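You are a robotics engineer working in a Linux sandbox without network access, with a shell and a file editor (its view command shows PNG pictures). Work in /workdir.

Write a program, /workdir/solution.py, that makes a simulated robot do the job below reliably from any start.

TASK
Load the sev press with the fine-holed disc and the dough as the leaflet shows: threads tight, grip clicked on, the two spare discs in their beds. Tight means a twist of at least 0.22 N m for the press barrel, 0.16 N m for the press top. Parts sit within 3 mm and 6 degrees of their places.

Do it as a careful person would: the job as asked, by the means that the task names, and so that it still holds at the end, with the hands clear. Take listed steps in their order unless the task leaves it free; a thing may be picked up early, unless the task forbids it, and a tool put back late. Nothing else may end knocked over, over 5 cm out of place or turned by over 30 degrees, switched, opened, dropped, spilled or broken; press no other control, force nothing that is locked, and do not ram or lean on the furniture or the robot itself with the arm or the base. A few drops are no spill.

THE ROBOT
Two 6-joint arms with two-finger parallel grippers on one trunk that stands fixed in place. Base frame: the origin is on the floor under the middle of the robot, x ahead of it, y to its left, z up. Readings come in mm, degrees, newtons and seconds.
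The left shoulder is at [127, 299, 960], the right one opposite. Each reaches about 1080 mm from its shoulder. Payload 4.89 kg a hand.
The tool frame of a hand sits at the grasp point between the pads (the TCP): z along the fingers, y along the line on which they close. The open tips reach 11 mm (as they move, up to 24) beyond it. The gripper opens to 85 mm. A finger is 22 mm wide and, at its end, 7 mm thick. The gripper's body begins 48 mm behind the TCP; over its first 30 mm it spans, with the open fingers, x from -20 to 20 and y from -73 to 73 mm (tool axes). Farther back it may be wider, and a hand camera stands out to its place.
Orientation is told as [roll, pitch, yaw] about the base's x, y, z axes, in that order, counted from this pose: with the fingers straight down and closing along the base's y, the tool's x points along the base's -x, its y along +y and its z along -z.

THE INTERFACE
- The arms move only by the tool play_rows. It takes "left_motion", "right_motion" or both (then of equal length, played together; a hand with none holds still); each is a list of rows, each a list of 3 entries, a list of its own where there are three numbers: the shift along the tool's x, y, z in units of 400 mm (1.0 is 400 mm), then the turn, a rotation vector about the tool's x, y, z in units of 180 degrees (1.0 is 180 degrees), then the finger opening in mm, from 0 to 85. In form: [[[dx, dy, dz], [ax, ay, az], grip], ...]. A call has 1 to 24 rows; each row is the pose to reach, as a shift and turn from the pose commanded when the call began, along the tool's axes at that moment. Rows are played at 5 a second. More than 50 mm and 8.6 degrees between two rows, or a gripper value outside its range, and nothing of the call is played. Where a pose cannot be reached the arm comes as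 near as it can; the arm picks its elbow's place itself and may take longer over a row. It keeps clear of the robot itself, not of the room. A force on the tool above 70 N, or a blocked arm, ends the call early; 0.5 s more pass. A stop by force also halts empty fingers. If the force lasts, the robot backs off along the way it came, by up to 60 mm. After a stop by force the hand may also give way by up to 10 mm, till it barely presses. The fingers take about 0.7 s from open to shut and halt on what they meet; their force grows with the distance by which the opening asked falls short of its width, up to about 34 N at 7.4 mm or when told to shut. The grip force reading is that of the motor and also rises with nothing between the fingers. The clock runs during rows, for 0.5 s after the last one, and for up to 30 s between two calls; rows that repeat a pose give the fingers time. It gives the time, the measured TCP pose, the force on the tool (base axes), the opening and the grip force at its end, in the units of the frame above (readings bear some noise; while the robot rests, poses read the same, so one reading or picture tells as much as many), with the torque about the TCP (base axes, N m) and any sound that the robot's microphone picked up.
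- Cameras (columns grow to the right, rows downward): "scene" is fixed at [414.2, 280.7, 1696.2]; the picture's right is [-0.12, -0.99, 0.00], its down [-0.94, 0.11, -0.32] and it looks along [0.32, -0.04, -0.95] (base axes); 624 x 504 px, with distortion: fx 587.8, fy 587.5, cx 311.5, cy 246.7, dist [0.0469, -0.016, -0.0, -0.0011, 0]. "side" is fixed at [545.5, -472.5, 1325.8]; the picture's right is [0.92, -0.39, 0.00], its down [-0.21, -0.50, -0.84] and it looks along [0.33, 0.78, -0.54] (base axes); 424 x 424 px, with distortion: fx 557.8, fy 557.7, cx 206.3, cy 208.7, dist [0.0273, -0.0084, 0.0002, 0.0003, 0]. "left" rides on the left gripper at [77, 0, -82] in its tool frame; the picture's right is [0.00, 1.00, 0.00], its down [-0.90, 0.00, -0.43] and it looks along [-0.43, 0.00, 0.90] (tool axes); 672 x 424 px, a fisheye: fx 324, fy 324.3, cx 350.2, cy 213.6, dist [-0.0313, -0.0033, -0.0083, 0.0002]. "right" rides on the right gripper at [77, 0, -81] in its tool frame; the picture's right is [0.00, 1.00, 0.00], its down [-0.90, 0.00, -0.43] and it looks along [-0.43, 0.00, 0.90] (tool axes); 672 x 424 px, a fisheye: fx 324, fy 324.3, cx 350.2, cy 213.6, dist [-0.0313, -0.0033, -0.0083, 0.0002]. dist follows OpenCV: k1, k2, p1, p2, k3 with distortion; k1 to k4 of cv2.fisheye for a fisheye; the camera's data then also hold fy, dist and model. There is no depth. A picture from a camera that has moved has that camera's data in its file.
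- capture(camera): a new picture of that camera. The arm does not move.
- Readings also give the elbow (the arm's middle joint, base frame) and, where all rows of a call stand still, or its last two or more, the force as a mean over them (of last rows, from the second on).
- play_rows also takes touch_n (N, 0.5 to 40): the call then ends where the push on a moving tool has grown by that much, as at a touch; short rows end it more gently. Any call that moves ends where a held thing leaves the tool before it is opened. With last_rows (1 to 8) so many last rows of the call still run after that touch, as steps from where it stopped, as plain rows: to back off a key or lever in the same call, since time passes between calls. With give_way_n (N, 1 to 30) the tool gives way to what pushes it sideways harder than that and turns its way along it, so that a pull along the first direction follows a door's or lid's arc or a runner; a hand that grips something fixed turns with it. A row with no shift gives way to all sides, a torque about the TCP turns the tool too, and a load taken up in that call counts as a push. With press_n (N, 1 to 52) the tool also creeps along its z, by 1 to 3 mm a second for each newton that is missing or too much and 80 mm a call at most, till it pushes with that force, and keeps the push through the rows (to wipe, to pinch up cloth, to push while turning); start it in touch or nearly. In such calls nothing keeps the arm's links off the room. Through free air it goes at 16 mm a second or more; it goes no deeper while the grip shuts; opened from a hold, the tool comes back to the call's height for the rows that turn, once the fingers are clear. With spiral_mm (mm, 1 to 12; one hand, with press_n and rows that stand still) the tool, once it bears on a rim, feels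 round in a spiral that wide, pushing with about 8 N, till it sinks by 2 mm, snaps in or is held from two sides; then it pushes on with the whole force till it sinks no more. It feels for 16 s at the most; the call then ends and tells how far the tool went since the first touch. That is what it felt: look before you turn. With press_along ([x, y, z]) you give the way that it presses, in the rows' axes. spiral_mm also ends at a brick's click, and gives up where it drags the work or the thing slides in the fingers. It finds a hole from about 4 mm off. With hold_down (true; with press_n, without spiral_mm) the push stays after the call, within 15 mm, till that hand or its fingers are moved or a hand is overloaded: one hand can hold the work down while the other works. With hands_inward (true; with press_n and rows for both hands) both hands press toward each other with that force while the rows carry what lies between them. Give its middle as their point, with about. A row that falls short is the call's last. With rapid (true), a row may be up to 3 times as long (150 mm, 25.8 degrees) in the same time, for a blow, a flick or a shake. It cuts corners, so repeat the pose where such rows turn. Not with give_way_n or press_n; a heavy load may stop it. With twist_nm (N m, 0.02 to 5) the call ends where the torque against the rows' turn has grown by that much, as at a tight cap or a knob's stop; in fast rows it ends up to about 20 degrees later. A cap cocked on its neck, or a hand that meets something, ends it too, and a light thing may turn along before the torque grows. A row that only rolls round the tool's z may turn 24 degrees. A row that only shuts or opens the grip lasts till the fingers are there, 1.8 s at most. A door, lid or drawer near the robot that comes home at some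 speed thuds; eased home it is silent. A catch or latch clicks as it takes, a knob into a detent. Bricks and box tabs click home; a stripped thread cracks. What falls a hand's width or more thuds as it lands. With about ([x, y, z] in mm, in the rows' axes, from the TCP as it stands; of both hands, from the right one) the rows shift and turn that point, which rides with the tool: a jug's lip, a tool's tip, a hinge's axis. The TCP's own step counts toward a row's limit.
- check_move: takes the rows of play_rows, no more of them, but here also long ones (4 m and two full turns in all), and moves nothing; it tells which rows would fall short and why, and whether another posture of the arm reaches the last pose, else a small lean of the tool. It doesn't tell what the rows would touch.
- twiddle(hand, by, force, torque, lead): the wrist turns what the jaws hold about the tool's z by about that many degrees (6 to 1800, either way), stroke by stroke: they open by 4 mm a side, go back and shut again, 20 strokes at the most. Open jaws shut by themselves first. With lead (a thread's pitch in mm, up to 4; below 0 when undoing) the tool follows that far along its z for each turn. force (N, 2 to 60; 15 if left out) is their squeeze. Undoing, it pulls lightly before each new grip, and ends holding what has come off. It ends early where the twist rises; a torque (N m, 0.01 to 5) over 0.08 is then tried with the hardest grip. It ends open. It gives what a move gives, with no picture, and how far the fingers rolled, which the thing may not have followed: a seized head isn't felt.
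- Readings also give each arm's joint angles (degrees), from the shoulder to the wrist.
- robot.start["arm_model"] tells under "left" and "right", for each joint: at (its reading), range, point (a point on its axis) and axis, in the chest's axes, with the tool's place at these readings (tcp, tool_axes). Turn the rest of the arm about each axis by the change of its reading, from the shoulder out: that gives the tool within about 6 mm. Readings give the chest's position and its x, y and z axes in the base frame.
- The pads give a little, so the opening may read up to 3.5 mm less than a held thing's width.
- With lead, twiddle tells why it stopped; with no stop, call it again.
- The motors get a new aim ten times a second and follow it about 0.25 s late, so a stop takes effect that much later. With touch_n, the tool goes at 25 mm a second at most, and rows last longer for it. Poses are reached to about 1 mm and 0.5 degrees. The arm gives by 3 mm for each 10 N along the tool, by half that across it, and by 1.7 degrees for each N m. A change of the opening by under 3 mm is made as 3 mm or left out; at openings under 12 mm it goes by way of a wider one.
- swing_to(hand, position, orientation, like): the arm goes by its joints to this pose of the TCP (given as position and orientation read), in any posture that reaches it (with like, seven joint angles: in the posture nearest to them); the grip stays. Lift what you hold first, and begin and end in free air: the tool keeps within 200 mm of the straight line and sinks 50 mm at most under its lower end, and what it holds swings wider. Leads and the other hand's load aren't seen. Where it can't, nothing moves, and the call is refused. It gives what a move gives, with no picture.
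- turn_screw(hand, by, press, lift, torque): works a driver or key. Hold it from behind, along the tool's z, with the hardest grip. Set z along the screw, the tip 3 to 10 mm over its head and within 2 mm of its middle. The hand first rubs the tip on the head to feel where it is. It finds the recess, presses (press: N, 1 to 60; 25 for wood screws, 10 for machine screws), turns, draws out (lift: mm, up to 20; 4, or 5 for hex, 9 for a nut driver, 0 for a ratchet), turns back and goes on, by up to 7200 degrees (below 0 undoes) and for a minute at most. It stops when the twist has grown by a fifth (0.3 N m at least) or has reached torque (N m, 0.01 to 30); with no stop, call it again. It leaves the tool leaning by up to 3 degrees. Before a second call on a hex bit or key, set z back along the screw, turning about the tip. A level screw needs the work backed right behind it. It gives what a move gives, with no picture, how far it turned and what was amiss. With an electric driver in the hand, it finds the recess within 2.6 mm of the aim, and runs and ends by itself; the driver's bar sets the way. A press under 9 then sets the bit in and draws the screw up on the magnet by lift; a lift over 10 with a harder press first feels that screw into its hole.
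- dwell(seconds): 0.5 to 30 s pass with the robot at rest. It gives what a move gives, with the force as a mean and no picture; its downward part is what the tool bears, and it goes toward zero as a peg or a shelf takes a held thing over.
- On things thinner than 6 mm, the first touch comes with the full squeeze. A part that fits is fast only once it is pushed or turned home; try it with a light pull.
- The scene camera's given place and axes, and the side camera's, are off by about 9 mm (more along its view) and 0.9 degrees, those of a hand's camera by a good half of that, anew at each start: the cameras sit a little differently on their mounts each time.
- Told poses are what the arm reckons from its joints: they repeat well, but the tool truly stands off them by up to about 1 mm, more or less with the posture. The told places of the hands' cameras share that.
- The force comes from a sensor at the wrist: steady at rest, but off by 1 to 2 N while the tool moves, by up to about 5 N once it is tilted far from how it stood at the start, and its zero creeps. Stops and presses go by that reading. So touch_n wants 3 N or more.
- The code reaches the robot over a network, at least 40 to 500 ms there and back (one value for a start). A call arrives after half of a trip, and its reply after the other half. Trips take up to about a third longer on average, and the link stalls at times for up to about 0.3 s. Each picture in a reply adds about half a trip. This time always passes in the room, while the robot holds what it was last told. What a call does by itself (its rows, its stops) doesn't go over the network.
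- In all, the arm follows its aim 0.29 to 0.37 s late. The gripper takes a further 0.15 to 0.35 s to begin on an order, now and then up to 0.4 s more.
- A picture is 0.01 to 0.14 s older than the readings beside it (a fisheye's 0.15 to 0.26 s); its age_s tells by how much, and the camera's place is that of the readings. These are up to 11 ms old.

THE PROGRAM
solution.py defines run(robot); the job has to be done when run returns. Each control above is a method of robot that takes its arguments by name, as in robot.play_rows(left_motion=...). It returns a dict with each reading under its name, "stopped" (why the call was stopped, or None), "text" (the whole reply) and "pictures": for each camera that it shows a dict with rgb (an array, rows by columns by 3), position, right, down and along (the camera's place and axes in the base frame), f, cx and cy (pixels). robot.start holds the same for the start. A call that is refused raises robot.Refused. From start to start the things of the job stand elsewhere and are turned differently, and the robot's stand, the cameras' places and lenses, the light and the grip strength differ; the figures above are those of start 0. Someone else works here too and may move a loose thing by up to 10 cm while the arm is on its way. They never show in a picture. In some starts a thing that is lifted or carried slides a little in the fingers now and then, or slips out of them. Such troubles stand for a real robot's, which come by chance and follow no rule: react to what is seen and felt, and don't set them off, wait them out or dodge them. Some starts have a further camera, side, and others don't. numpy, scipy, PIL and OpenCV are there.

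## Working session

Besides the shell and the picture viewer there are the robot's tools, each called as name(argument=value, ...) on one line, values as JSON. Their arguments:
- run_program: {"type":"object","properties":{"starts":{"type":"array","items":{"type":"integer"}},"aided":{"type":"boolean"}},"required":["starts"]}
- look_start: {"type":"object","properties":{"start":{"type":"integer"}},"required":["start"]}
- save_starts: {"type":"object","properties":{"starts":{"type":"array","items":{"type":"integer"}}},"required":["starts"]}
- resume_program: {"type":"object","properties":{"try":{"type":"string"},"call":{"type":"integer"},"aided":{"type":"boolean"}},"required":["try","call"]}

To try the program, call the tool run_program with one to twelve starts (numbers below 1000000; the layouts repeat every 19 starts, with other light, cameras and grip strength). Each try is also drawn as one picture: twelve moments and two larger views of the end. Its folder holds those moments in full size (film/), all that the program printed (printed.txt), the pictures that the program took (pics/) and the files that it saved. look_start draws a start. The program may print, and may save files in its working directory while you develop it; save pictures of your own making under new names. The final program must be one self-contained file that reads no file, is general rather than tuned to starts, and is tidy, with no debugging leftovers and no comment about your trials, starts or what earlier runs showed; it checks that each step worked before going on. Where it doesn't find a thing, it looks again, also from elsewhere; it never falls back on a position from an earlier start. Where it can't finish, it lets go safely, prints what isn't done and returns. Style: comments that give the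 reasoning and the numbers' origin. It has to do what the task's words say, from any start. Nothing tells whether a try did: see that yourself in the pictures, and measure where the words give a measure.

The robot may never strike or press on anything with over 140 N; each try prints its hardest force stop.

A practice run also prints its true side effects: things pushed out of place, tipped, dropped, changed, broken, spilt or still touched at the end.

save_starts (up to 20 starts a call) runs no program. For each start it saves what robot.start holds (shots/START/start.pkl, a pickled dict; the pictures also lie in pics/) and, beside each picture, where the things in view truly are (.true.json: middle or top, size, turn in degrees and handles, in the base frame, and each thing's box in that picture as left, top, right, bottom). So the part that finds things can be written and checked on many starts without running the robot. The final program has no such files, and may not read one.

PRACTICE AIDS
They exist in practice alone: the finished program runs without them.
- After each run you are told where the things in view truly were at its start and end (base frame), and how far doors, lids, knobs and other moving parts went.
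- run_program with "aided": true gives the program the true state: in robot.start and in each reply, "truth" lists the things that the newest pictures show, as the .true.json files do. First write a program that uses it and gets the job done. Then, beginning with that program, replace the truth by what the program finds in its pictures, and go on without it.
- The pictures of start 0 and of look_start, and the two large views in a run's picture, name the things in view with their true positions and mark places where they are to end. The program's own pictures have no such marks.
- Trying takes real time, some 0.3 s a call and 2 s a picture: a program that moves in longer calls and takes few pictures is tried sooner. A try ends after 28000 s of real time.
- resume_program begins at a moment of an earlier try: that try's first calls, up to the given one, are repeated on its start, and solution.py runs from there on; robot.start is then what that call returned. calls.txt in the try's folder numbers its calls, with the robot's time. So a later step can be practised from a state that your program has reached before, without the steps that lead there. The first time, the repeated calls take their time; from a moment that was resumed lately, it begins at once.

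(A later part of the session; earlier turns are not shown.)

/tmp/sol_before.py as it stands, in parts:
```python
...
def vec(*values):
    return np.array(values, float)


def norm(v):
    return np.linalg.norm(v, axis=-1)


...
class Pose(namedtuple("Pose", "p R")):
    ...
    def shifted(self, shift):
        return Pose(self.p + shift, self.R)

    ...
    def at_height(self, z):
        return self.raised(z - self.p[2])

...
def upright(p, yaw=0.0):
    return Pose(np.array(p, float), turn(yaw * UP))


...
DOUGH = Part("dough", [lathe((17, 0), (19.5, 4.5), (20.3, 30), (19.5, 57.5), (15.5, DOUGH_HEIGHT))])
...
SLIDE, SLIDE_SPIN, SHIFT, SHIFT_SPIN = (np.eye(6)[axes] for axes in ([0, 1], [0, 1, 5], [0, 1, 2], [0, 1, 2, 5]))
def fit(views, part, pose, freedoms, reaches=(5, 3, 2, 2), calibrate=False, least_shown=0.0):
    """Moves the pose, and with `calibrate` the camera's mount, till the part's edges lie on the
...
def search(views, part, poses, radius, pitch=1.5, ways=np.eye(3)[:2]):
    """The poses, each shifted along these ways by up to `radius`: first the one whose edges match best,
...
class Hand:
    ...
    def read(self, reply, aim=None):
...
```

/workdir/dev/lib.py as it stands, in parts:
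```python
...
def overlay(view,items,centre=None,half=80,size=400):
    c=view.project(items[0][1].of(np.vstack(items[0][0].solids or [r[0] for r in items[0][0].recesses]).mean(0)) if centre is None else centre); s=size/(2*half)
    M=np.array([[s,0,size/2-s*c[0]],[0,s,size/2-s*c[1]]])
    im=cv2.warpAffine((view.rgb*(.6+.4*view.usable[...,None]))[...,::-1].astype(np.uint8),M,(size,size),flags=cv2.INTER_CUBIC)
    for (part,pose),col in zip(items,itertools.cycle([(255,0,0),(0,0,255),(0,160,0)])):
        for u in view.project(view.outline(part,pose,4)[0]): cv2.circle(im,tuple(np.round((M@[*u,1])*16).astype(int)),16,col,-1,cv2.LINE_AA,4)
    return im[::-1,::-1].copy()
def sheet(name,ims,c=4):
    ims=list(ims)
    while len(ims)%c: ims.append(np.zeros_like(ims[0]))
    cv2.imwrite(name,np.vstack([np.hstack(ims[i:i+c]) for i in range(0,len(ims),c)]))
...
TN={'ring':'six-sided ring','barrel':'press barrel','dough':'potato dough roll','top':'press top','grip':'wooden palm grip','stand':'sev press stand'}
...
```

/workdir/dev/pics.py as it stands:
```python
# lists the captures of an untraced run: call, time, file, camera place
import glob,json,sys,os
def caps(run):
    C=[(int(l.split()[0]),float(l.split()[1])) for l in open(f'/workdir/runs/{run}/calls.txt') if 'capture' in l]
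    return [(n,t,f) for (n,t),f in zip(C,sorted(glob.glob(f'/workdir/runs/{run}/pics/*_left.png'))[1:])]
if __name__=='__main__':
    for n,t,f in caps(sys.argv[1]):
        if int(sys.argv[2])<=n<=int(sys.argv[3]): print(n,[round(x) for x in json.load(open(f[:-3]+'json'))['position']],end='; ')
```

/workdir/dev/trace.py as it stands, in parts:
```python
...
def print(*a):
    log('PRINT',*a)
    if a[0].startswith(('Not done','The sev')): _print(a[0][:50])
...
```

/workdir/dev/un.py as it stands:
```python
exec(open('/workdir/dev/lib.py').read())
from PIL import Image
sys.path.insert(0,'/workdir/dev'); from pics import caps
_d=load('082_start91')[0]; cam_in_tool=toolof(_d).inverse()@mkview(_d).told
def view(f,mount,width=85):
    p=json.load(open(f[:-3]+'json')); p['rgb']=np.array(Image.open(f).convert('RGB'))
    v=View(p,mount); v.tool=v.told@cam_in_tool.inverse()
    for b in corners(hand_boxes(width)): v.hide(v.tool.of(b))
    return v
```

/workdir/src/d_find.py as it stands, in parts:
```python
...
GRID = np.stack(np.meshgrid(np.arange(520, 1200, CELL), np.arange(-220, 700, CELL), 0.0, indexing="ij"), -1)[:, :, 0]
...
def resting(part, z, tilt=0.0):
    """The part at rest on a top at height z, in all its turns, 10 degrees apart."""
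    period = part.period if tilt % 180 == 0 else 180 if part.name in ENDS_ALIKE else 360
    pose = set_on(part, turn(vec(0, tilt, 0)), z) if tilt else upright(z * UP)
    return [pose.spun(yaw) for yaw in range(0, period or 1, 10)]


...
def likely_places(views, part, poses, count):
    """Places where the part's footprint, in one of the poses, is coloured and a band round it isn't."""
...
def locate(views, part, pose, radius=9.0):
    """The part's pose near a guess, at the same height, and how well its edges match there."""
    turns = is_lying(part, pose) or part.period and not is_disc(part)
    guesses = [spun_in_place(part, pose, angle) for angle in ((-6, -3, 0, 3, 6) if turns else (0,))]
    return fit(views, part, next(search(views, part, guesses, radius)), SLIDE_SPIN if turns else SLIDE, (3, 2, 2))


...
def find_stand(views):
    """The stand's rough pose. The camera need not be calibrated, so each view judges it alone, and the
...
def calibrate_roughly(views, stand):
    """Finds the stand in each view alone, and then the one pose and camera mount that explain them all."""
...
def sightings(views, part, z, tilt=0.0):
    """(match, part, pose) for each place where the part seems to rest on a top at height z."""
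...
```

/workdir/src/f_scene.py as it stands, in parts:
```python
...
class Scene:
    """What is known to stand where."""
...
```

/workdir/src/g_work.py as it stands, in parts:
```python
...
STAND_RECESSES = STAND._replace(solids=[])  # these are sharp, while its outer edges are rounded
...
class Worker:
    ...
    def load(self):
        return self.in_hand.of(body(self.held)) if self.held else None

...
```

run_program(starts=[185,186,187,188,189,190,191,192,193,194,195,196])

```text
start 185: the program ran to its end; ended at 948 s after 455 calls; force stops 0; side effects: none; picture: runs/105_start185/film.png
truly, at the start (base frame, mm): sev press stand middle [851.0, 235.0, 754.0], turned 69.0 degrees; six-sided ring middle [620.0, 306.0, 749.0], turned 145.0 degrees; fine-holed disc middle [685.0, 139.0, 761.0], turned -80.0 degrees; potato dough roll middle [638.0, -17.0, 770.0], turned -103.0 degrees; plunger middle [660.0, 417.0, 795.0], turned -87.0 degrees; star disc middle [698.0, 62.0, 761.0], turned -80.0 degrees; slotted disc middle [672.0, 216.0, 761.0], turned -80.0 degrees; press barrel middle [768.0, 431.0, 765.0], turned 169.0 degrees; press top middle [914.0, 440.0, 753.0], turned -155.0 degrees; wooden palm grip middle [766.0, 13.0, 759.0], turned -9.0 degrees; disc board middle [685.0, 139.0, 750.0], turned -80.0 degrees; folded blue t-shirt middle [825.0, -178.0, 771.0], turned -89.0 degrees; folded blue t-shirt middle [823.0, -175.0, 750.0], turned -91.0 degrees
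truly, at the end (base frame, mm): sev press stand middle [851.0, 235.0, 754.0], turned 69.0 degrees; six-sided ring middle [829.0, 178.0, 770.0], turned 125.0 degrees; fine-holed disc middle [829.0, 178.0, 766.0], turned 5.0 degrees; potato dough roll middle [830.0, 178.0, 797.0], turned -106.0 degrees; plunger middle [830.0, 177.0, 882.0], turned -78.0 degrees; star disc middle [854.0, 240.0, 765.0], turned 8.0 degrees; slotted disc middle [876.0, 299.0, 765.0], turned -110.0 degrees; press barrel middle [829.0, 178.0, 820.0], turned 22.0 degrees; press top middle [829.0, 178.0, 874.0], turned -147.0 degrees; wooden palm grip middle [830.0, 177.0, 943.0], turned -1.0 degrees; disc board middle [685.0, 139.0, 750.0], turned -80.0 degrees
The sev press is loaded.

start 186: the program ran to its end; ended at 1441 s after 640 calls; force stops 0; side effects: none; picture: runs/105_start186/film.png
truly, at the start (base frame, mm): sev press stand middle [857.0, 229.0, 754.0], turned -94.0 degrees; six-sided ring middle [697.0, 379.0, 749.0], turned -63.0 degrees; fine-holed disc middle [747.0, 173.0, 761.0], turned -90.0 degrees; potato dough roll middle [987.0, 20.0, 770.0], turned 157.0 degrees; plunger middle [973.0, 351.0, 795.0], turned 99.0 degrees; star disc middle [747.0, 95.0, 761.0], turned -90.0 degrees; slotted disc middle [747.0, 251.0, 761.0], turned -90.0 degrees; press barrel middle [948.0, 445.0, 765.0], turned -44.0 degrees; press top middle [795.0, 399.0, 753.0], turned -22.0 degrees; wooden palm grip middle [687.0, -14.0, 759.0], turned 103.0 degrees; disc board middle [747.0, 173.0, 750.0], turned -90.0 degrees; folded blue t-shirt middle [875.0, -178.0, 771.0], turned -89.0 degrees; folded blue t-shirt middle [873.0, -175.0, 750.0], turned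 -91.0 degrees
truly, at the end (base frame, mm): sev press stand middle [857.0, 229.0, 754.0], turned -94.0 degrees; six-sided ring middle [861.0, 290.0, 770.0], turned -38.0 degrees; fine-holed disc middle [862.0, 290.0, 766.0], turned -164.0 degrees; potato dough roll middle [860.0, 291.0, 797.0], turned -175.0 degrees; plunger middle [862.0, 290.0, 882.0], turned 115.0 degrees; star disc middle [856.0, 222.0, 765.0], turned 27.0 degrees; slotted disc middle [852.0, 160.0, 765.0], turned -94.0 degrees; press barrel middle [861.0, 290.0, 820.0], turned -57.0 degrees; press top middle [861.0, 290.0, 874.0], turned 5.0 degrees; wooden palm grip middle [862.0, 290.0, 943.0], turned 110.0 degrees; disc board middle [747.0, 173.0, 750.0], turned -90.0 degrees
dough into the barrel: the dough has slipped out
dough into the barrel: the dough is not in its place
dough into the barrel: the jaws did not get hold of the dough
dough into the barrel: the dough is not in its place
dough into the barrel: the jaws did not get hold of the dough
dough into the barrel: the dough is not in its place
dough into the barrel: the jaws did not get hold of the dough
dough into the barrel: the dough is not in its place
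The sev press is loaded.

start 187: the program ran to its end; ended at 1191 s after 584 calls; force stops 0; side effects: none; picture: runs/105_start187/film.png
truly, at the start (base frame, mm): sev press stand middle [801.0, 234.0, 754.0], turned -95.0 degrees; six-sided ring middle [659.0, 370.0, 749.0], turned -93.0 degrees; fine-holed disc middle [679.0, 178.0, 761.0], turned -91.0 degrees; potato dough roll middle [808.0, 5.0, 770.0], turned -85.0 degrees; plunger middle [889.0, 507.0, 795.0], turned 48.0 degrees; star disc middle [678.0, 100.0, 761.0], turned -91.0 degrees; slotted disc middle [680.0, 256.0, 761.0], turned -91.0 degrees; press barrel middle [763.0, 495.0, 765.0], turned -61.0 degrees; press top middle [800.0, 402.0, 753.0], turned -51.0 degrees; wooden palm grip middle [767.0, 70.0, 759.0], turned -27.0 degrees; disc board middle [679.0, 178.0, 750.0], turned -91.0 degrees; folded blue t-shirt middle [825.0, -178.0, 771.0], turned -89.0 degrees; folded blue t-shirt middle [823.0, -175.0, 750.0], turned -91.0 degrees; steel saucer middle [857.0, 50.0, 745.0], turned 180.0 degrees
truly, at the end (base frame, mm): sev press stand middle [802.0, 234.0, 754.0], turned -95.0 degrees; six-sided ring middle [807.0, 295.0, 770.0], turned -99.0 degrees; fine-holed disc middle [808.0, 296.0, 766.0], turned -90.0 degrees; potato dough roll middle [806.0, 296.0, 797.0], turned -73.0 degrees; plunger middle [807.0, 295.0, 882.0], turned 46.0 degrees; star disc middle [801.0, 228.0, 765.0], turned -95.0 degrees; slotted disc middle [796.0, 166.0, 765.0], turned -95.0 degrees; press barrel middle [807.0, 295.0, 820.0], turned -51.0 degrees; press top middle [807.0, 295.0, 874.0], turned 5.0 degrees; wooden palm grip middle [808.0, 295.0, 943.0], turned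 -74.0 degrees; disc board middle [679.0, 178.0, 750.0], turned -91.0 degrees
barrel into the ring: the hand did not arrive (stopped in row 5 (left hand): the held thing left the tool; the commanded pose is now the measured one)
barrel into the ring: the barrel is not in its place
barrel into the ring: the top has slid in the jaws
barrel into the ring: the barrel is not in its place
plunger into the barrel: the hand did not arrive (stopped in row 5 (left hand): the held thing left the tool; the commanded pose is now the measured one)
plunger into the barrel: the plunger is not in its place
The sev press is loaded.

start 188: the program ran to its end; ended at 1027 s after 467 calls; force stops 0; side effects: none; picture: runs/105_start188/film.png
truly, at the start (base frame, mm): sev press stand middle [850.0, 221.0, 754.0], turned -90.0 degrees; six-sided ring middle [716.0, 338.0, 749.0], turned -56.0 degrees; fine-holed disc middle [747.0, 171.0, 761.0], turned -91.0 degrees; potato dough roll middle [740.0, 13.0, 770.0], turned -41.0 degrees; plunger middle [958.0, 138.0, 795.0], turned 86.0 degrees; star disc middle [745.0, 93.0, 761.0], turned -91.0 degrees; slotted disc middle [748.0, 249.0, 761.0], turned -91.0 degrees; press barrel middle [709.0, 462.0, 765.0], turned 90.0 degrees; press top middle [834.0, 414.0, 753.0], turned 165.0 degrees; wooden palm grip middle [677.0, 214.0, 759.0], turned 170.0 degrees; folded blue t-shirt middle [875.0, -178.0, 771.0], turned -89.0 degrees; folded blue t-shirt middle [873.0, -175.0, 750.0], turned -91.0 degrees; disc board middle [747.0, 171.0, 750.0], turned -91.0 degrees
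truly, at the end (base frame, mm): sev press stand middle [850.0, 220.0, 754.0], turned -91.0 degrees; six-sided ring middle [851.0, 281.0, 770.0], turned -35.0 degrees; fine-holed disc middle [850.0, 282.0, 766.0], turned -84.0 degrees; potato dough roll middle [851.0, 281.0, 797.0], turned -22.0 degrees; plunger middle [851.0, 281.0, 882.0], turned 106.0 degrees; star disc middle [850.0, 213.0, 765.0], turned -30.0 degrees; slotted disc middle [849.0, 151.0, 765.0], turned -91.0 degrees; press barrel middle [851.0, 281.0, 820.0], turned 56.0 degrees; press top middle [851.0, 281.0, 874.0], turned 174.0 degrees; wooden palm grip middle [851.0, 281.0, 943.0], turned 179.0 degrees; disc board middle [747.0, 171.0, 750.0], turned -91.0 degrees
The sev press is loaded.

start 189: the program ran to its end; ended at 1377 s after 643 calls; force stops 0; side effects: none; picture: runs/105_start189/film.png
truly, at the start (base frame, mm): sev press stand middle [891.0, 242.0, 754.0], turned -95.0 degrees; six-sided ring middle [1006.0, 395.0, 749.0], turned 57.0 degrees; fine-holed disc middle [774.0, 147.0, 761.0], turned -83.0 degrees; potato dough roll middle [886.0, 78.0, 770.0], turned 82.0 degrees; plunger middle [997.0, 236.0, 795.0], turned -174.0 degrees; star disc middle [783.0, 70.0, 761.0], turned -83.0 degrees; slotted disc middle [764.0, 225.0, 761.0], turned -83.0 degrees; press barrel middle [828.0, 482.0, 765.0], turned -50.0 degrees; press top middle [783.0, 366.0, 753.0], turned -104.0 degrees; wooden palm grip middle [859.0, -8.0, 759.0], turned -72.0 degrees; disc board middle [774.0, 147.0, 750.0], turned -83.0 degrees
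truly, at the end (base frame, mm): sev press stand middle [891.0, 242.0, 754.0], turned -95.0 degrees; six-sided ring middle [896.0, 303.0, 770.0], turned 81.0 degrees; fine-holed disc middle [897.0, 303.0, 766.0], turned -98.0 degrees; potato dough roll middle [897.0, 303.0, 797.0], turned 93.0 degrees; plunger middle [897.0, 303.0, 882.0], turned 177.0 degrees; star disc middle [890.0, 235.0, 765.0], turned -95.0 degrees; slotted disc middle [884.0, 173.0, 765.0], turned -95.0 degrees; press barrel middle [896.0, 303.0, 820.0], turned 171.0 degrees; press top middle [896.0, 303.0, 874.0], turned -102.0 degrees; wooden palm grip middle [897.0, 303.0, 943.0], turned -117.0 degrees; disc board middle [774.0, 147.0, 750.0], turned -83.0 degrees
ring into the stand: the ring is not where it was
ring into the stand: the ring is not in its place
dough into the barrel: the dough has slipped out
dough into the barrel: the dough is not in its place
dough into the barrel: the jaws did not get hold of the dough
dough into the barrel: the dough is not in its place
The sev press is loaded.

start 190: the program ran to its end; ended at 995 s after 487 calls; force stops 0; side effects: none; picture: runs/105_start190/film.png
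truly, at the start (base frame, mm): sev press stand middle [847.0, 229.0, 754.0], turned -110.0 degrees; six-sided ring middle [711.0, 439.0, 749.0], turned 24.0 degrees; fine-holed disc middle [660.0, 249.0, 761.0], turned -98.0 degrees; potato dough roll middle [967.0, -14.0, 770.0], turned -101.0 degrees; plunger middle [907.0, 434.0, 795.0], turned 168.0 degrees; star disc middle [649.0, 172.0, 761.0], turned -98.0 degrees; slotted disc middle [671.0, 327.0, 761.0], turned -98.0 degrees; press barrel middle [627.0, 462.0, 765.0], turned -13.0 degrees; press top middle [811.0, 424.0, 753.0], turned 51.0 degrees; wooden palm grip middle [703.0, 8.0, 759.0], turned -36.0 degrees; folded blue t-shirt middle [825.0, -178.0, 771.0], turned -89.0 degrees; folded blue t-shirt middle [823.0, -175.0, 750.0], turned -91.0 degrees; disc board middle [660.0, 249.0, 750.0], turned -98.0 degrees; steel saucer middle [857.0, 50.0, 745.0], turned 180.0 degrees
truly, at the end (base frame, mm): sev press stand middle [848.0, 229.0, 754.0], turned -110.0 degrees; six-sided ring middle [869.0, 286.0, 770.0], turned 66.0 degrees; fine-holed disc middle [869.0, 286.0, 766.0], turned -171.0 degrees; potato dough roll middle [868.0, 286.0, 797.0], turned -83.0 degrees; plunger middle [869.0, 286.0, 882.0], turned 174.0 degrees; star disc middle [847.0, 222.0, 765.0], turned -169.0 degrees; slotted disc middle [824.0, 164.0, 765.0], turned -111.0 degrees; press barrel middle [869.0, 286.0, 820.0], turned -10.0 degrees; press top middle [869.0, 286.0, 874.0], turned 56.0 degrees; wooden palm grip middle [870.0, 286.0, 943.0], turned -26.0 degrees; disc board middle [660.0, 249.0, 750.0], turned -98.0 degrees
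The sev press is loaded.

start 191: the program ran to its end; ended at 1085 s after 485 calls; force stops 0; side effects: none; picture: runs/105_start191/film.png
truly, at the start (base frame, mm): sev press stand middle [831.0, 295.0, 754.0], turned -91.0 degrees; six-sided ring middle [684.0, 351.0, 749.0], turned -124.0 degrees; fine-holed disc middle [694.0, 161.0, 761.0], turned -90.0 degrees; potato dough roll middle [763.0, 103.0, 770.0], turned 13.0 degrees; plunger middle [928.0, 373.0, 795.0], turned -52.0 degrees; star disc middle [694.0, 83.0, 761.0], turned -90.0 degrees; slotted disc middle [694.0, 239.0, 761.0], turned -90.0 degrees; press barrel middle [788.0, 496.0, 765.0], turned -9.0 degrees; press top middle [896.0, 483.0, 753.0], turned 111.0 degrees; wooden palm grip middle [615.0, 108.0, 759.0], turned 126.0 degrees; disc board middle [694.0, 161.0, 750.0], turned -90.0 degrees; folded blue t-shirt middle [825.0, -128.0, 771.0], turned -89.0 degrees; folded blue t-shirt middle [823.0, -125.0, 750.0], turned -91.0 degrees; steel saucer middle [857.0, 100.0, 745.0], turned 180.0 degrees
truly, at the end (base frame, mm): sev press stand middle [831.0, 295.0, 754.0], turned -91.0 degrees; six-sided ring middle [832.0, 356.0, 770.0], turned -155.0 degrees; fine-holed disc middle [832.0, 356.0, 766.0], turned 5.0 degrees; potato dough roll middle [832.0, 357.0, 797.0], turned 16.0 degrees; plunger middle [833.0, 356.0, 883.0], turned -44.0 degrees; star disc middle [830.0, 288.0, 765.0], turned -91.0 degrees; slotted disc middle [830.0, 226.0, 765.0], turned -91.0 degrees; press barrel middle [832.0, 356.0, 820.0], turned -178.0 degrees; press top middle [832.0, 356.0, 874.0], turned 117.0 degrees; wooden palm grip middle [833.0, 356.0, 943.0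], turned 135.0 degrees; disc board middle [694.0, 161.0, 750.0], turned -90.0 degrees
ring into the stand: the ring is not where it was
ring into the stand: the ring is not in its place
The sev press is loaded.

start 192: the program ran to its end; ended at 1073 s after 484 calls; force stops 0; side effects: none; picture: runs/105_start192/film.png
truly, at the start (base frame, mm): sev press stand middle [831.0, 284.0, 754.0], turned -73.0 degrees; six-sided ring middle [693.0, 368.0, 749.0], turned 1.0 degrees; fine-holed disc middle [693.0, 203.0, 761.0], turned -79.0 degrees; potato dough roll middle [891.0, 128.0, 770.0], turned -94.0 degrees; plunger middle [872.0, 476.0, 795.0], turned 61.0 degrees; star disc middle [708.0, 127.0, 761.0], turned -79.0 degrees; slotted disc middle [678.0, 280.0, 761.0], turned -79.0 degrees; press barrel middle [668.0, 486.0, 765.0], turned 109.0 degrees; press top middle [783.0, 461.0, 753.0], turned -30.0 degrees; wooden palm grip middle [717.0, -7.0, 759.0], turned -122.0 degrees; folded blue t-shirt middle [825.0, -178.0, 771.0], turned -89.0 degrees; folded blue t-shirt middle [823.0, -175.0, 750.0], turned -91.0 degrees; disc board middle [693.0, 203.0, 750.0], turned -79.0 degrees; steel saucer middle [857.0, 50.0, 745.0], turned 180.0 degrees
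truly, at the end (base frame, mm): sev press stand middle [832.0, 283.0, 754.0], turned -73.0 degrees; six-sided ring middle [814.0, 341.0, 770.0], turned 43.0 degrees; fine-holed disc middle [813.0, 341.0, 766.0], turned 5.0 degrees; potato dough roll middle [813.0, 342.0, 797.0], turned -69.0 degrees; plunger middle [815.0, 341.0, 882.0], turned 64.0 degrees; star disc middle [834.0, 276.0, 765.0], turned -15.0 degrees; slotted disc middle [852.0, 217.0, 765.0], turned -76.0 degrees; press barrel middle [814.0, 341.0, 820.0], turned -38.0 degrees; press top middle [814.0, 341.0, 874.0], turned -7.0 degrees; wooden palm grip middle [815.0, 341.0, 943.0], turned -71.0 degrees; disc board middle [693.0, 203.0, 750.0], turned -79.0 degrees
grip onto the rod: the grip has slid in the jaws
grip onto the rod: the grip is not in its place
The sev press is loaded.

start 193: the program ran to its end; ended at 1372 s after 653 calls; force stops 0; side effects: none; picture: runs/105_start193/film.png
truly, at the start (base frame, mm): sev press stand middle [834.0, 268.0, 754.0], turned 123.0 degrees; six-sided ring middle [661.0, 347.0, 749.0], turned -37.0 degrees; fine-holed disc middle [692.0, 185.0, 761.0], turned -90.0 degrees; potato dough roll middle [622.0, 165.0, 770.0], turned 66.0 degrees; plunger middle [909.0, 440.0, 795.0], turned 72.0 degrees; star disc middle [692.0, 107.0, 761.0], turned -90.0 degrees; slotted disc middle [692.0, 263.0, 761.0], turned -90.0 degrees; press barrel middle [716.0, 479.0, 765.0], turned -107.0 degrees; press top middle [836.0, 464.0, 753.0], turned -92.0 degrees; wooden palm grip middle [739.0, -2.0, 759.0], turned 75.0 degrees; disc board middle [692.0, 185.0, 750.0], turned -90.0 degrees; folded blue t-shirt middle [825.0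, -178.0, 771.0], turned -89.0 degrees; folded blue t-shirt middle [823.0, -175.0, 750.0], turned -91.0 degrees; steel saucer middle [857.0, 50.0, 745.0], turned 180.0 degrees
truly, at the end (base frame, mm): sev press stand middle [834.0, 268.0, 754.0], turned 123.0 degrees; six-sided ring middle [867.0, 217.0, 770.0], turned -62.0 degrees; fine-holed disc middle [867.0, 218.0, 766.0], turned -2.0 degrees; potato dough roll middle [622.0, 165.0, 770.0], turned 66.0 degrees; plunger middle [909.0, 440.0, 795.0], turned 72.0 degrees; star disc middle [830.0, 274.0, 765.0], turned 2.0 degrees; slotted disc middle [797.0, 327.0, 765.0], turned -57.0 degrees; press barrel middle [867.0, 217.0, 820.0], turned 168.0 degrees; press top middle [836.0, 464.0, 753.0], turned -92.0 degrees; wooden palm grip middle [739.0, -2.0, 759.0], turned 75.0 degrees; disc board middle [692.0, 185.0, 750.0], turned -90.0 degrees
dough into the barrel: the dough is not to be seen
dough into the barrel: the dough is not in its place
dough into the barrel: the dough is not to be seen
dough into the barrel: the dough is not in its place
dough into the barrel: the dough is not to be seen
dough into the barrel: the dough is not in its place
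dough into the barrel: the dough is not to be seen
dough into the barrel: the dough is not in its place
dough into the barrel: the dough is not to be seen
dough into the barrel: the dough is not in its place
dough into the barrel: the dough is not to be seen
dough into the barrel: the dough is not in its place
dough into the barrel: the dough is not to be seen
dough into the barrel: the dough is not in its place
dough into the barrel: the dough is not to be seen
dough into the barrel: the dough is not in its place
Not done: dough into the barrel; plunger into the barrel; plunger down onto the dough; top over the rod; top screwed tight; grip onto the rod; grip clicked on; stand back in its place

start 194: the program ran to its end; ended at 1043 s after 478 calls; force stops 0; side effects: none; picture: runs/105_start194/film.png
truly, at the start (base frame, mm): sev press stand middle [853.0, 237.0, 754.0], turned -120.0 degrees; six-sided ring middle [649.0, 323.0, 749.0], turned 63.0 degrees; fine-holed disc middle [672.0, 158.0, 761.0], turned -74.0 degrees; potato dough roll middle [930.0, 70.0, 770.0], turned -12.0 degrees; plunger middle [942.0, 477.0, 795.0], turned -158.0 degrees; star disc middle [694.0, 83.0, 761.0], turned -74.0 degrees; slotted disc middle [651.0, 233.0, 761.0], turned -74.0 degrees; press barrel middle [647.0, 455.0, 765.0], turned -133.0 degrees; press top middle [763.0, 449.0, 753.0], turned 0.0 degrees; wooden palm grip middle [744.0, -22.0, 759.0], turned 95.0 degrees; folded blue t-shirt middle [825.0, -178.0, 771.0], turned -89.0 degrees; folded blue t-shirt middle [823.0, -175.0, 750.0], turned -91.0 degrees; disc board middle [672.0, 158.0, 750.0], turned -74.0 degrees; steel saucer middle [857.0, 50.0, 745.0], turned 180.0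 degrees
truly, at the end (base frame, mm): sev press stand middle [853.0, 236.0, 754.0], turned -120.0 degrees; six-sided ring middle [884.0, 289.0, 770.0], turned 56.0 degrees; fine-holed disc middle [883.0, 288.0, 766.0], turned -10.0 degrees; potato dough roll middle [883.0, 290.0, 797.0], turned -7.0 degrees; plunger middle [884.0, 288.0, 882.0], turned -159.0 degrees; star disc middle [849.0, 230.0, 765.0], turned 0.0 degrees; slotted disc middle [818.0, 177.0, 765.0], turned -123.0 degrees; press barrel middle [884.0, 289.0, 820.0], turned -13.0 degrees; press top middle [884.0, 289.0, 874.0], turned -2.0 degrees; wooden palm grip middle [884.0, 288.0, 943.0], turned 158.0 degrees; disc board middle [672.0, 158.0, 750.0], turned -74.0 degrees
barrel into the ring: the hand did not arrive (stopped in row 8 (left hand): the held thing left the tool; the commanded pose is now the measured one)
barrel into the ring: the barrel is not in its place
The sev press is loaded.

start 195: the program ran to its end; ended at 927 s after 429 calls; force stops 0; side effects: none; picture: runs/105_start195/film.png
truly, at the start (base frame, mm): sev press stand middle [864.0, 233.0, 754.0], turned -100.0 degrees; six-sided ring middle [727.0, 374.0, 749.0], turned -38.0 degrees; fine-holed disc middle [750.0, 190.0, 761.0], turned -90.0 degrees; potato dough roll middle [972.0, 155.0, 770.0], turned 102.0 degrees; plunger middle [925.0, 431.0, 795.0], turned 21.0 degrees; star disc middle [749.0, 112.0, 761.0], turned -90.0 degrees; slotted disc middle [750.0, 268.0, 761.0], turned -90.0 degrees; press barrel middle [723.0, 462.0, 792.0], turned 166.0 degrees; press top middle [820.0, 403.0, 753.0], turned 97.0 degrees; wooden palm grip middle [812.0, 41.0, 759.0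], turned -86.0 degrees; disc board middle [750.0, 190.0, 750.0], turned -90.0 degrees; folded blue t-shirt middle [875.0, -178.0, 771.0], turned -89.0 degrees; folded blue t-shirt middle [873.0, -175.0, 750.0], turned -91.0 degrees
truly, at the end (base frame, mm): sev press stand middle [864.0, 234.0, 754.0], turned -100.0 degrees; six-sided ring middle [875.0, 294.0, 770.0], turned -104.0 degrees; fine-holed disc middle [875.0, 294.0, 766.0], turned -95.0 degrees; potato dough roll middle [876.0, 293.0, 797.0], turned 106.0 degrees; plunger middle [875.0, 294.0, 882.0], turned 19.0 degrees; star disc middle [863.0, 228.0, 765.0], turned 20.0 degrees; slotted disc middle [851.0, 166.0, 765.0], turned -101.0 degrees; press barrel middle [875.0, 294.0, 820.0], turned 155.0 degrees; press top middle [875.0, 294.0, 874.0], turned 126.0 degrees; wooden palm grip middle [875.0, 294.0, 943.0], turned -86.0 degrees; disc board middle [750.0, 190.0, 750.0], turned -90.0 degrees
The sev press is loaded.

start 196: the program ran to its end; ended at 1148 s after 537 calls; force stops 0; side effects: none; picture: runs/105_start196/film.png
truly, at the start (base frame, mm): sev press stand middle [869.0, 241.0, 754.0], turned -80.0 degrees; six-sided ring middle [672.0, 367.0, 749.0], turned -24.0 degrees; fine-holed disc middle [715.0, 207.0, 761.0], turned -80.0 degrees; potato dough roll middle [754.0, 4.0, 770.0], turned -106.0 degrees; plunger middle [930.0, 456.0, 795.0], turned 13.0 degrees; star disc middle [728.0, 130.0, 761.0], turned -80.0 degrees; slotted disc middle [702.0, 284.0, 761.0], turned -80.0 degrees; press barrel middle [655.0, 460.0, 765.0], turned 173.0 degrees; press top middle [812.0, 440.0, 753.0], turned -141.0 degrees; wooden palm grip middle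 [683.0, 13.0, 759.0], turned -83.0 degrees; disc board middle [715.0, 207.0, 750.0], turned -80.0 degrees; folded blue t-shirt middle [825.0, -178.0, 771.0], turned -89.0 degrees; steel saucer middle [857.0, 50.0, 745.0], turned 180.0 degrees; folded blue t-shirt middle [823.0, -175.0, 750.0], turned -91.0 degrees
truly, at the end (base frame, mm): sev press stand middle [869.0, 241.0, 754.0], turned -81.0 degrees; six-sided ring middle [859.0, 301.0, 770.0], turned -85.0 degrees; fine-holed disc middle [859.0, 300.0, 766.0], turned -12.0 degrees; potato dough roll middle [859.0, 301.0, 797.0], turned -109.0 degrees; plunger middle [858.0, 301.0, 882.0], turned 12.0 degrees; star disc middle [870.0, 234.0, 765.0], turned -21.0 degrees; slotted disc middle [880.0, 174.0, 765.0], turned -80.0 degrees; press barrel middle [859.0, 301.0, 820.0], turned -46.0 degrees; press top middle [859.0, 301.0, 874.0], turned -154.0 degrees; wooden palm grip middle [858.0, 301.0, 943.0], turned -83.0 degrees; disc board middle [715.0, 207.0, 750.0], turned -80.0 degrees
barrel into the ring: the hand did not arrive (stopped in row 9 (left hand): the held thing left the tool; the commanded pose is now the measured one)
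barrel into the ring: the barrel is not in its place
top over the rod: the top is not where it was
top over the rod: the top is not in its place
The sev press is loaded.
```

```bash
cd /workdir
python3 dev/pics.py 105_start193 0 420 | fold -w 200; cat > tmp/q193.py <<'E'
exec(open('/workdir/dev/un.py').read())
run='105_start193'
D=load('100_start165'); off=D[6]['mount'][6:]
C=caps(run); mount=np.zeros(9); mount[6:]=off
vs=[view(f,mount) for n,t,f in C[:10]]
stand,m=calibrate_roughly(vs[:7],find_stand(vs[:4]))
stand,m=fit(vs,STAND_RECESSES,stand.at_height(740),SLIDE_SPIN,(8,6,4,3,2,2),True)
print(stand.p,stand.yaw,m,mount)
pickle.dump(mount,open('tmp/m193.pkl','wb'))
true=upright((622,165,740))
print('locate',locate(vs[:4],DOUGH,true))
for g in likely_places(vs[:4],DOUGH,resting(DOUGH,740),14): print(g.p, round(locate(vs[:4],DOUGH,g)[1],2))
p=locate(vs[:4],DOUGH,true)[0]
ims=[overlay(v,[(DOUGH,p)],half=60,size=400) for v in vs[:4]]
ims+=[cv2.resize(v.rgb[::-1,::-1,::-1].astype(np.uint8)[:,124:548],(400,400)) for v in vs[:4]]
sheet('tmp/a.png',ims,4)
E
python3 tmp/q193.py
```

```text
4 [624, 401, 1121]; 7 [624, 101, 1121]; 10 [781, 131, 1107]; 13 [797, 402, 1114]; 16 [831, 204, 1021]; 19 [691, 263, 991]; 22 [831, 324, 1021]; 25 [835, 347, 905]; 28 [758, 270, 905]; 31 [835, 193, 90
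5]; 39 [693, 185, 886]; 48 [755, 274, 892]; 60 [754, 275, 920]; 82 [754, 275, 895]; 85 [616, 264, 886]; 94 [732, 286, 891]; 101 [721, 327, 920]; 109 [720, 328, 894]; 112 [590, 323, 883]; 120 [791, 219
, 901]; 126 [829, 285, 905]; 129 [829, 151, 906]; 132 [692, 263, 886]; 141 [792, 215, 903]; 148 [792, 218, 920]; 156 [710, 456, 944]; 165 [593, 469, 839]; 171 [674, 535, 970]; 174 [675, 402, 970]; 177
 [777, 514, 890]; 185 [638, 469, 965]; 191 [777, 514, 865]; 197 [639, 470, 968]; 205 [792, 215, 974]; 211 [831, 151, 1003]; 214 [830, 285, 1003]; 262 [828, 152, 998]; 265 [829, 285, 998]; 268 [624, 40
0, 1121]; 271 [624, 101, 1120]; 274 [781, 131, 1106]; 277 [797, 401, 1114]; 280 [799, 43, 998]; 283 [862, 119, 998]; 286 [862, -33, 997]; 290 [770, 499, 1132]; 293 [758, 296, 1126]; 296 [738, 35, 1127
]; 299 [734, 369, 1121]; 302 [876, 28, 1036]; 305 [812, 104, 1036]; 308 [876, 180, 1037]; 312 [868, 218, 998]; 315 [829, 151, 1057]; 318 [829, 285, 1057]; 321 [624, 401, 1121]; 324 [625, 100, 1121]; 3
27 [781, 131, 1106]; 330 [797, 401, 1114]; 333 [797, 44, 998]; 336 [860, -32, 998]; 339 [860, 120, 998]; 343 [771, 499, 1133]; 346 [757, 296, 1127]; 349 [738, 35, 1127]; 352 [735, 368, 1121]; 355 [876
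, 28, 1037]; 358 [812, 104, 1037]; 361 [876, 180, 1037]; 365 [868, 218, 997]; 368 [829, 151, 1057]; 371 [829, 284, 1057]; 374 [625, 401, 1121]; 377 [624, 101, 1121]; 380 [782, 131, 1106]; 383 [797, 40
0, 1114]; 386 [799, 44, 998]; 389 [862, -32, 997]; 393 [862, 120, 998]; 397 [771, 498, 1134]; 400 [758, 296, 1128]; 403 [738, 35, 1127]; 406 [734, 369, 1120]; 409 [875, 28, 1037]; 412 [812, 104, 1037]
; 415 [876, 180, 1037]; 419 [868, 218, 998]; [833.55 268.77 740.  ] 122.61678885986268 0.9713954387321222 [ 1.91  3.75 -2.44 -0.33  0.35  0.29 -0.86 -1.04  0.08]
locate (Pose(p=array([622.72, 164.64, 740.  ]), R=array([[1., 0., 0.],
       [0., 1., 0.],
       [0., 0., 1.]])), np.float64(0.8543689320388349))
[740.   0. 740.] 0.43
[834. 456. 740.] 0.34
[988. 262. 740.] 0.38
[898. 432. 740.] 0.45
[980. 238. 740.] 0.33
[692. 110. 740.] 0.37
[906. 210. 740.] 0.27
[692. 264. 740.] 0.45
[810. 358. 740.] 0.3
[984. 148. 740.] 0.44
[856. 180. 740.] 0.24
[758. 326. 740.] 0.42
[1136.  212.  740.] 0.33
[696. 446. 740.] 0.55
```

View /workdir/tmp/a.png

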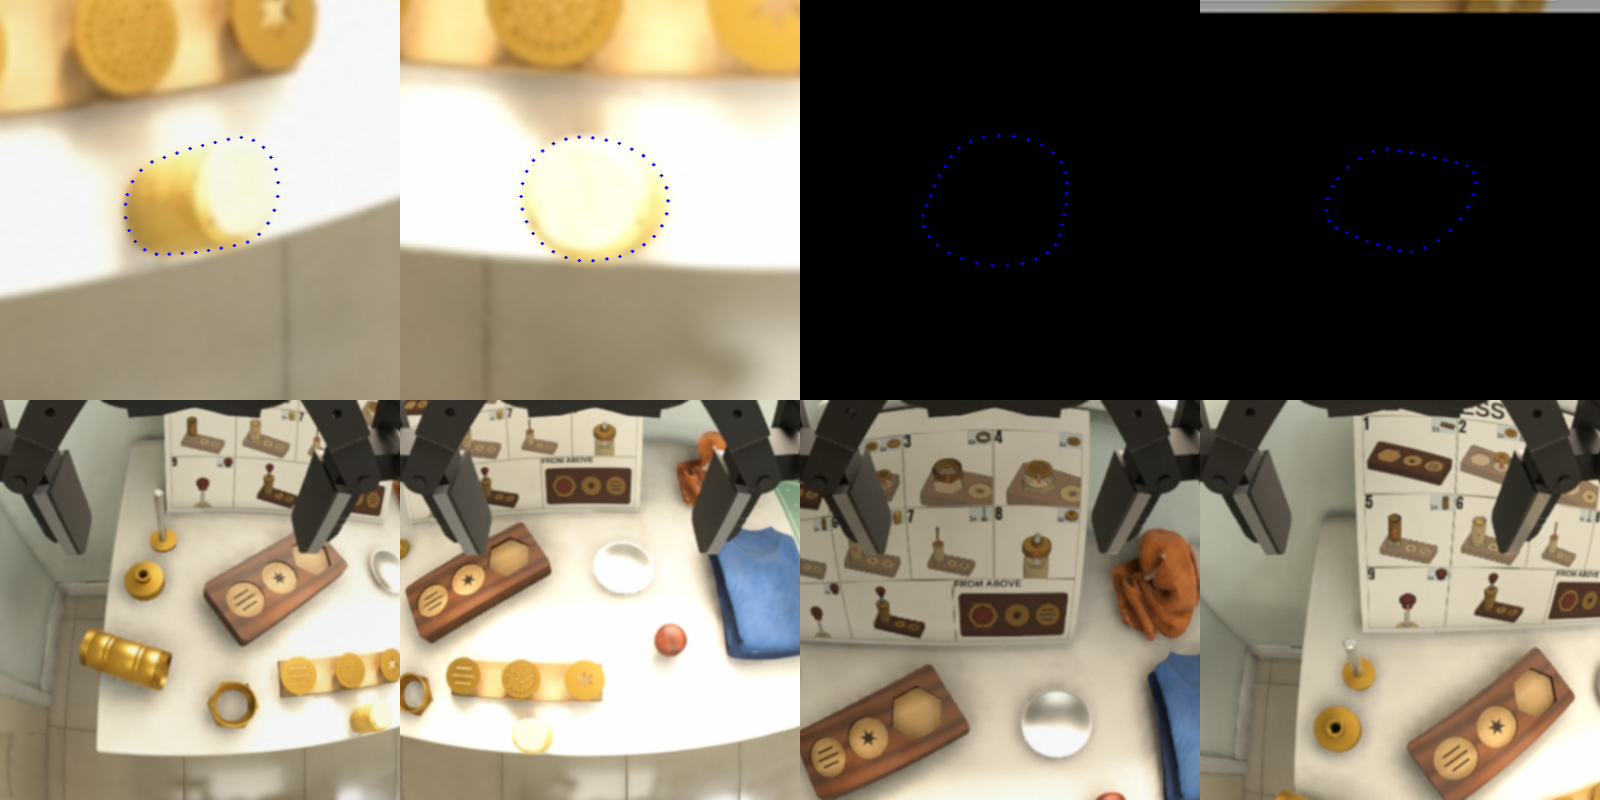

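```bash
cd /workdir
cat > tmp/edge.py <<'E'
exec(open('/workdir/dev/un.py').read())
import os,time
from multiprocessing import Pool
cv2.setNumThreads(1)
def outline_sightings(views, part, z):
    for spot in GRID[25::30, 40::30].reshape(-1, 3):
        poses=[pose.shifted(spot) for pose in resting(part, z)]
        guess = next(search(views, part, poses, 43, 3))
        pose,match=fit(views, part, guess, SLIDE_SPIN if part.period else SLIDE, (4, 2), least_shown=0.4)
        if match>0.45:
            pose,match=fit(views, part, pose, SLIDE_SPIN if part.period else SLIDE, (2, 2), least_shown=0.4)
            yield match, part, pose
def one(run):
    C=caps(run); mount=np.zeros(9); mount[6:]=OFF
    vs=[view(f,mount) for n,t,f in C[:7]]
    stand,m=calibrate_roughly(vs[:7],find_stand(vs[:4]))
    k=int(run.split('start')[1])%19
    T={t['name']:t for f in glob.glob(f'/workdir/shots/{k}/pics/*.true.json') for t in json.load(open(f))['things']}
    out=[run]
    for part in (DOUGH,):
        t=time.process_time()
        S=sorted(outline_sightings(vs[:4],part,stand.p[2]),key=lambda s:-s[0])
        tr=T[TN.get(part.name,part.name)]; c=vec(*(tr.get('centre') or tr['middle']))
        true=[round(float(m),2) for m,_,p in S if norm((p.p-c)[:2])<6][:1]
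        false=[(round(float(m),2),p.p[:2].round().tolist()) for m,_,p in S if norm((p.p-c)[:2])>=25][:2]
        col=[round(float(m),2) for m,_,p in sightings(vs[:4],part,stand.p[2]) if norm((p.p-c)[:2])<6][:1]
        out+=[part.name,'colour',col,'edge',true,'false',false,'%.1fs'%(time.process_time()-t)]
    return out
D=load('100_start165'); OFF=D[6]['mount'][6:]
runs=sorted(os.path.basename(r) for r in glob.glob('/workdir/runs/10[35]_*'))
with Pool(2) as P:
    for r in P.imap(one,runs): print(*r,flush=True)
E
OMP_NUM_THREADS=1 OPENBLAS_NUM_THREADS=1 python3 tmp/edge.py
```

```text
103_start172 dough colour [0.98] edge [0.97] false [(0.63, [615.0, 105.0]), (0.63, [615.0, 105.0])] 3.9s
103_start174 dough colour [0.89] edge [0.91] false [(0.64, [1035.0, -78.0]), (0.59, [686.0, 181.0])] 3.8s
103_start175 dough colour [0.99] edge [0.99] false [(0.62, [1030.0, -132.0]), (0.61, [1008.0, -87.0])] 3.7s
103_start176 dough colour [0.99] edge [0.99] false [(0.61, [1137.0, -111.0]), (0.55, [715.0, 369.0])] 3.6s
103_start177 dough colour [0.99] edge [0.99] false [(0.69, [670.0, 366.0]), (0.68, [670.0, 366.0])] 3.7s
103_start178 dough colour [0.98] edge [0.99] false [(0.59, [613.0, 469.0]), (0.58, [983.0, -105.0])] 3.7s
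103_start179 dough colour [0.91] edge [0.9] false [(0.6, [1014.0, -72.0]), (0.59, [984.0, -159.0])] 4.1s
103_start180 dough colour [0.88] edge [0.88] false [(0.61, [1013.0, -71.0]), (0.58, [876.0, -75.0])] 4.0s
103_start181 dough colour [0.87] edge [0.86] false [(0.64, [1030.0, -135.0]), (0.62, [719.0, 447.0])] 4.0s
103_start182 dough colour [0.99] edge [1.0] false [(0.6, [1075.0, -74.0]), (0.58, [665.0, 456.0])] 4.0s
103_start183 dough colour [0.91] edge [0.91] false [(0.54, [1014.0, -29.0]), (0.54, [1006.0, -41.0])] 3.9s
103_start184 dough colour [0.96] edge [0.96] false [(0.55, [1004.0, -39.0]), (0.54, [984.0, -104.0])] 3.7s
105_start185 dough colour [0.96] edge [0.96] false [(0.67, [679.0, 136.0]), (0.62, [679.0, 136.0])] 3.5s
105_start186 dough colour [0.99] edge [0.99] false [(0.61, [1077.0, -78.0]), (0.59, [1068.0, -72.0])] 3.5s
105_start187 dough colour [0.98] edge [0.99] false [(0.57, [659.0, 370.0]), (0.56, [659.0, 370.0])] 3.7s
105_start188 dough colour [1.0] edge [0.99] false [(0.6, [1139.0, -136.0]), (0.58, [1035.0, -155.0])] 3.8s
105_start189 dough colour [0.99] edge [0.99] false [(0.66, [1125.0, -138.0]), (0.56, [1112.0, -76.0])] 4.0s
105_start190 dough colour [0.98] edge [0.98] false [(0.56, [1029.0, -137.0]), (0.56, [697.0, 13.0])] 3.9s
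105_start191 dough colour [0.92] edge [0.91] false [(0.59, [689.0, 155.0]), (0.58, [617.0, 103.0])] 3.8s
105_start192 dough colour [1.0] edge [1.0] false [(0.65, [1026.0, -136.0]), (0.64, [1001.0, -80.0])] 3.9s
105_start193 dough colour [] edge [0.85] false [(0.61, [687.0, 180.0]), (0.61, [687.0, 180.0])] 3.9s
105_start194 dough colour [0.99] edge [0.99] false [(0.69, [1033.0, -140.0]), (0.62, [621.0, 428.0])] 4.1s
105_start195 dough colour [1.0] edge [1.0] false [(0.6, [1081.0, -76.0]), (0.6, [1062.0, -68.0])] 3.7s
105_start196 dough colour [0.97] edge [0.96] false [(0.64, [1005.0, -82.0]), (0.62, [984.0, -153.0])] 4.0s
```

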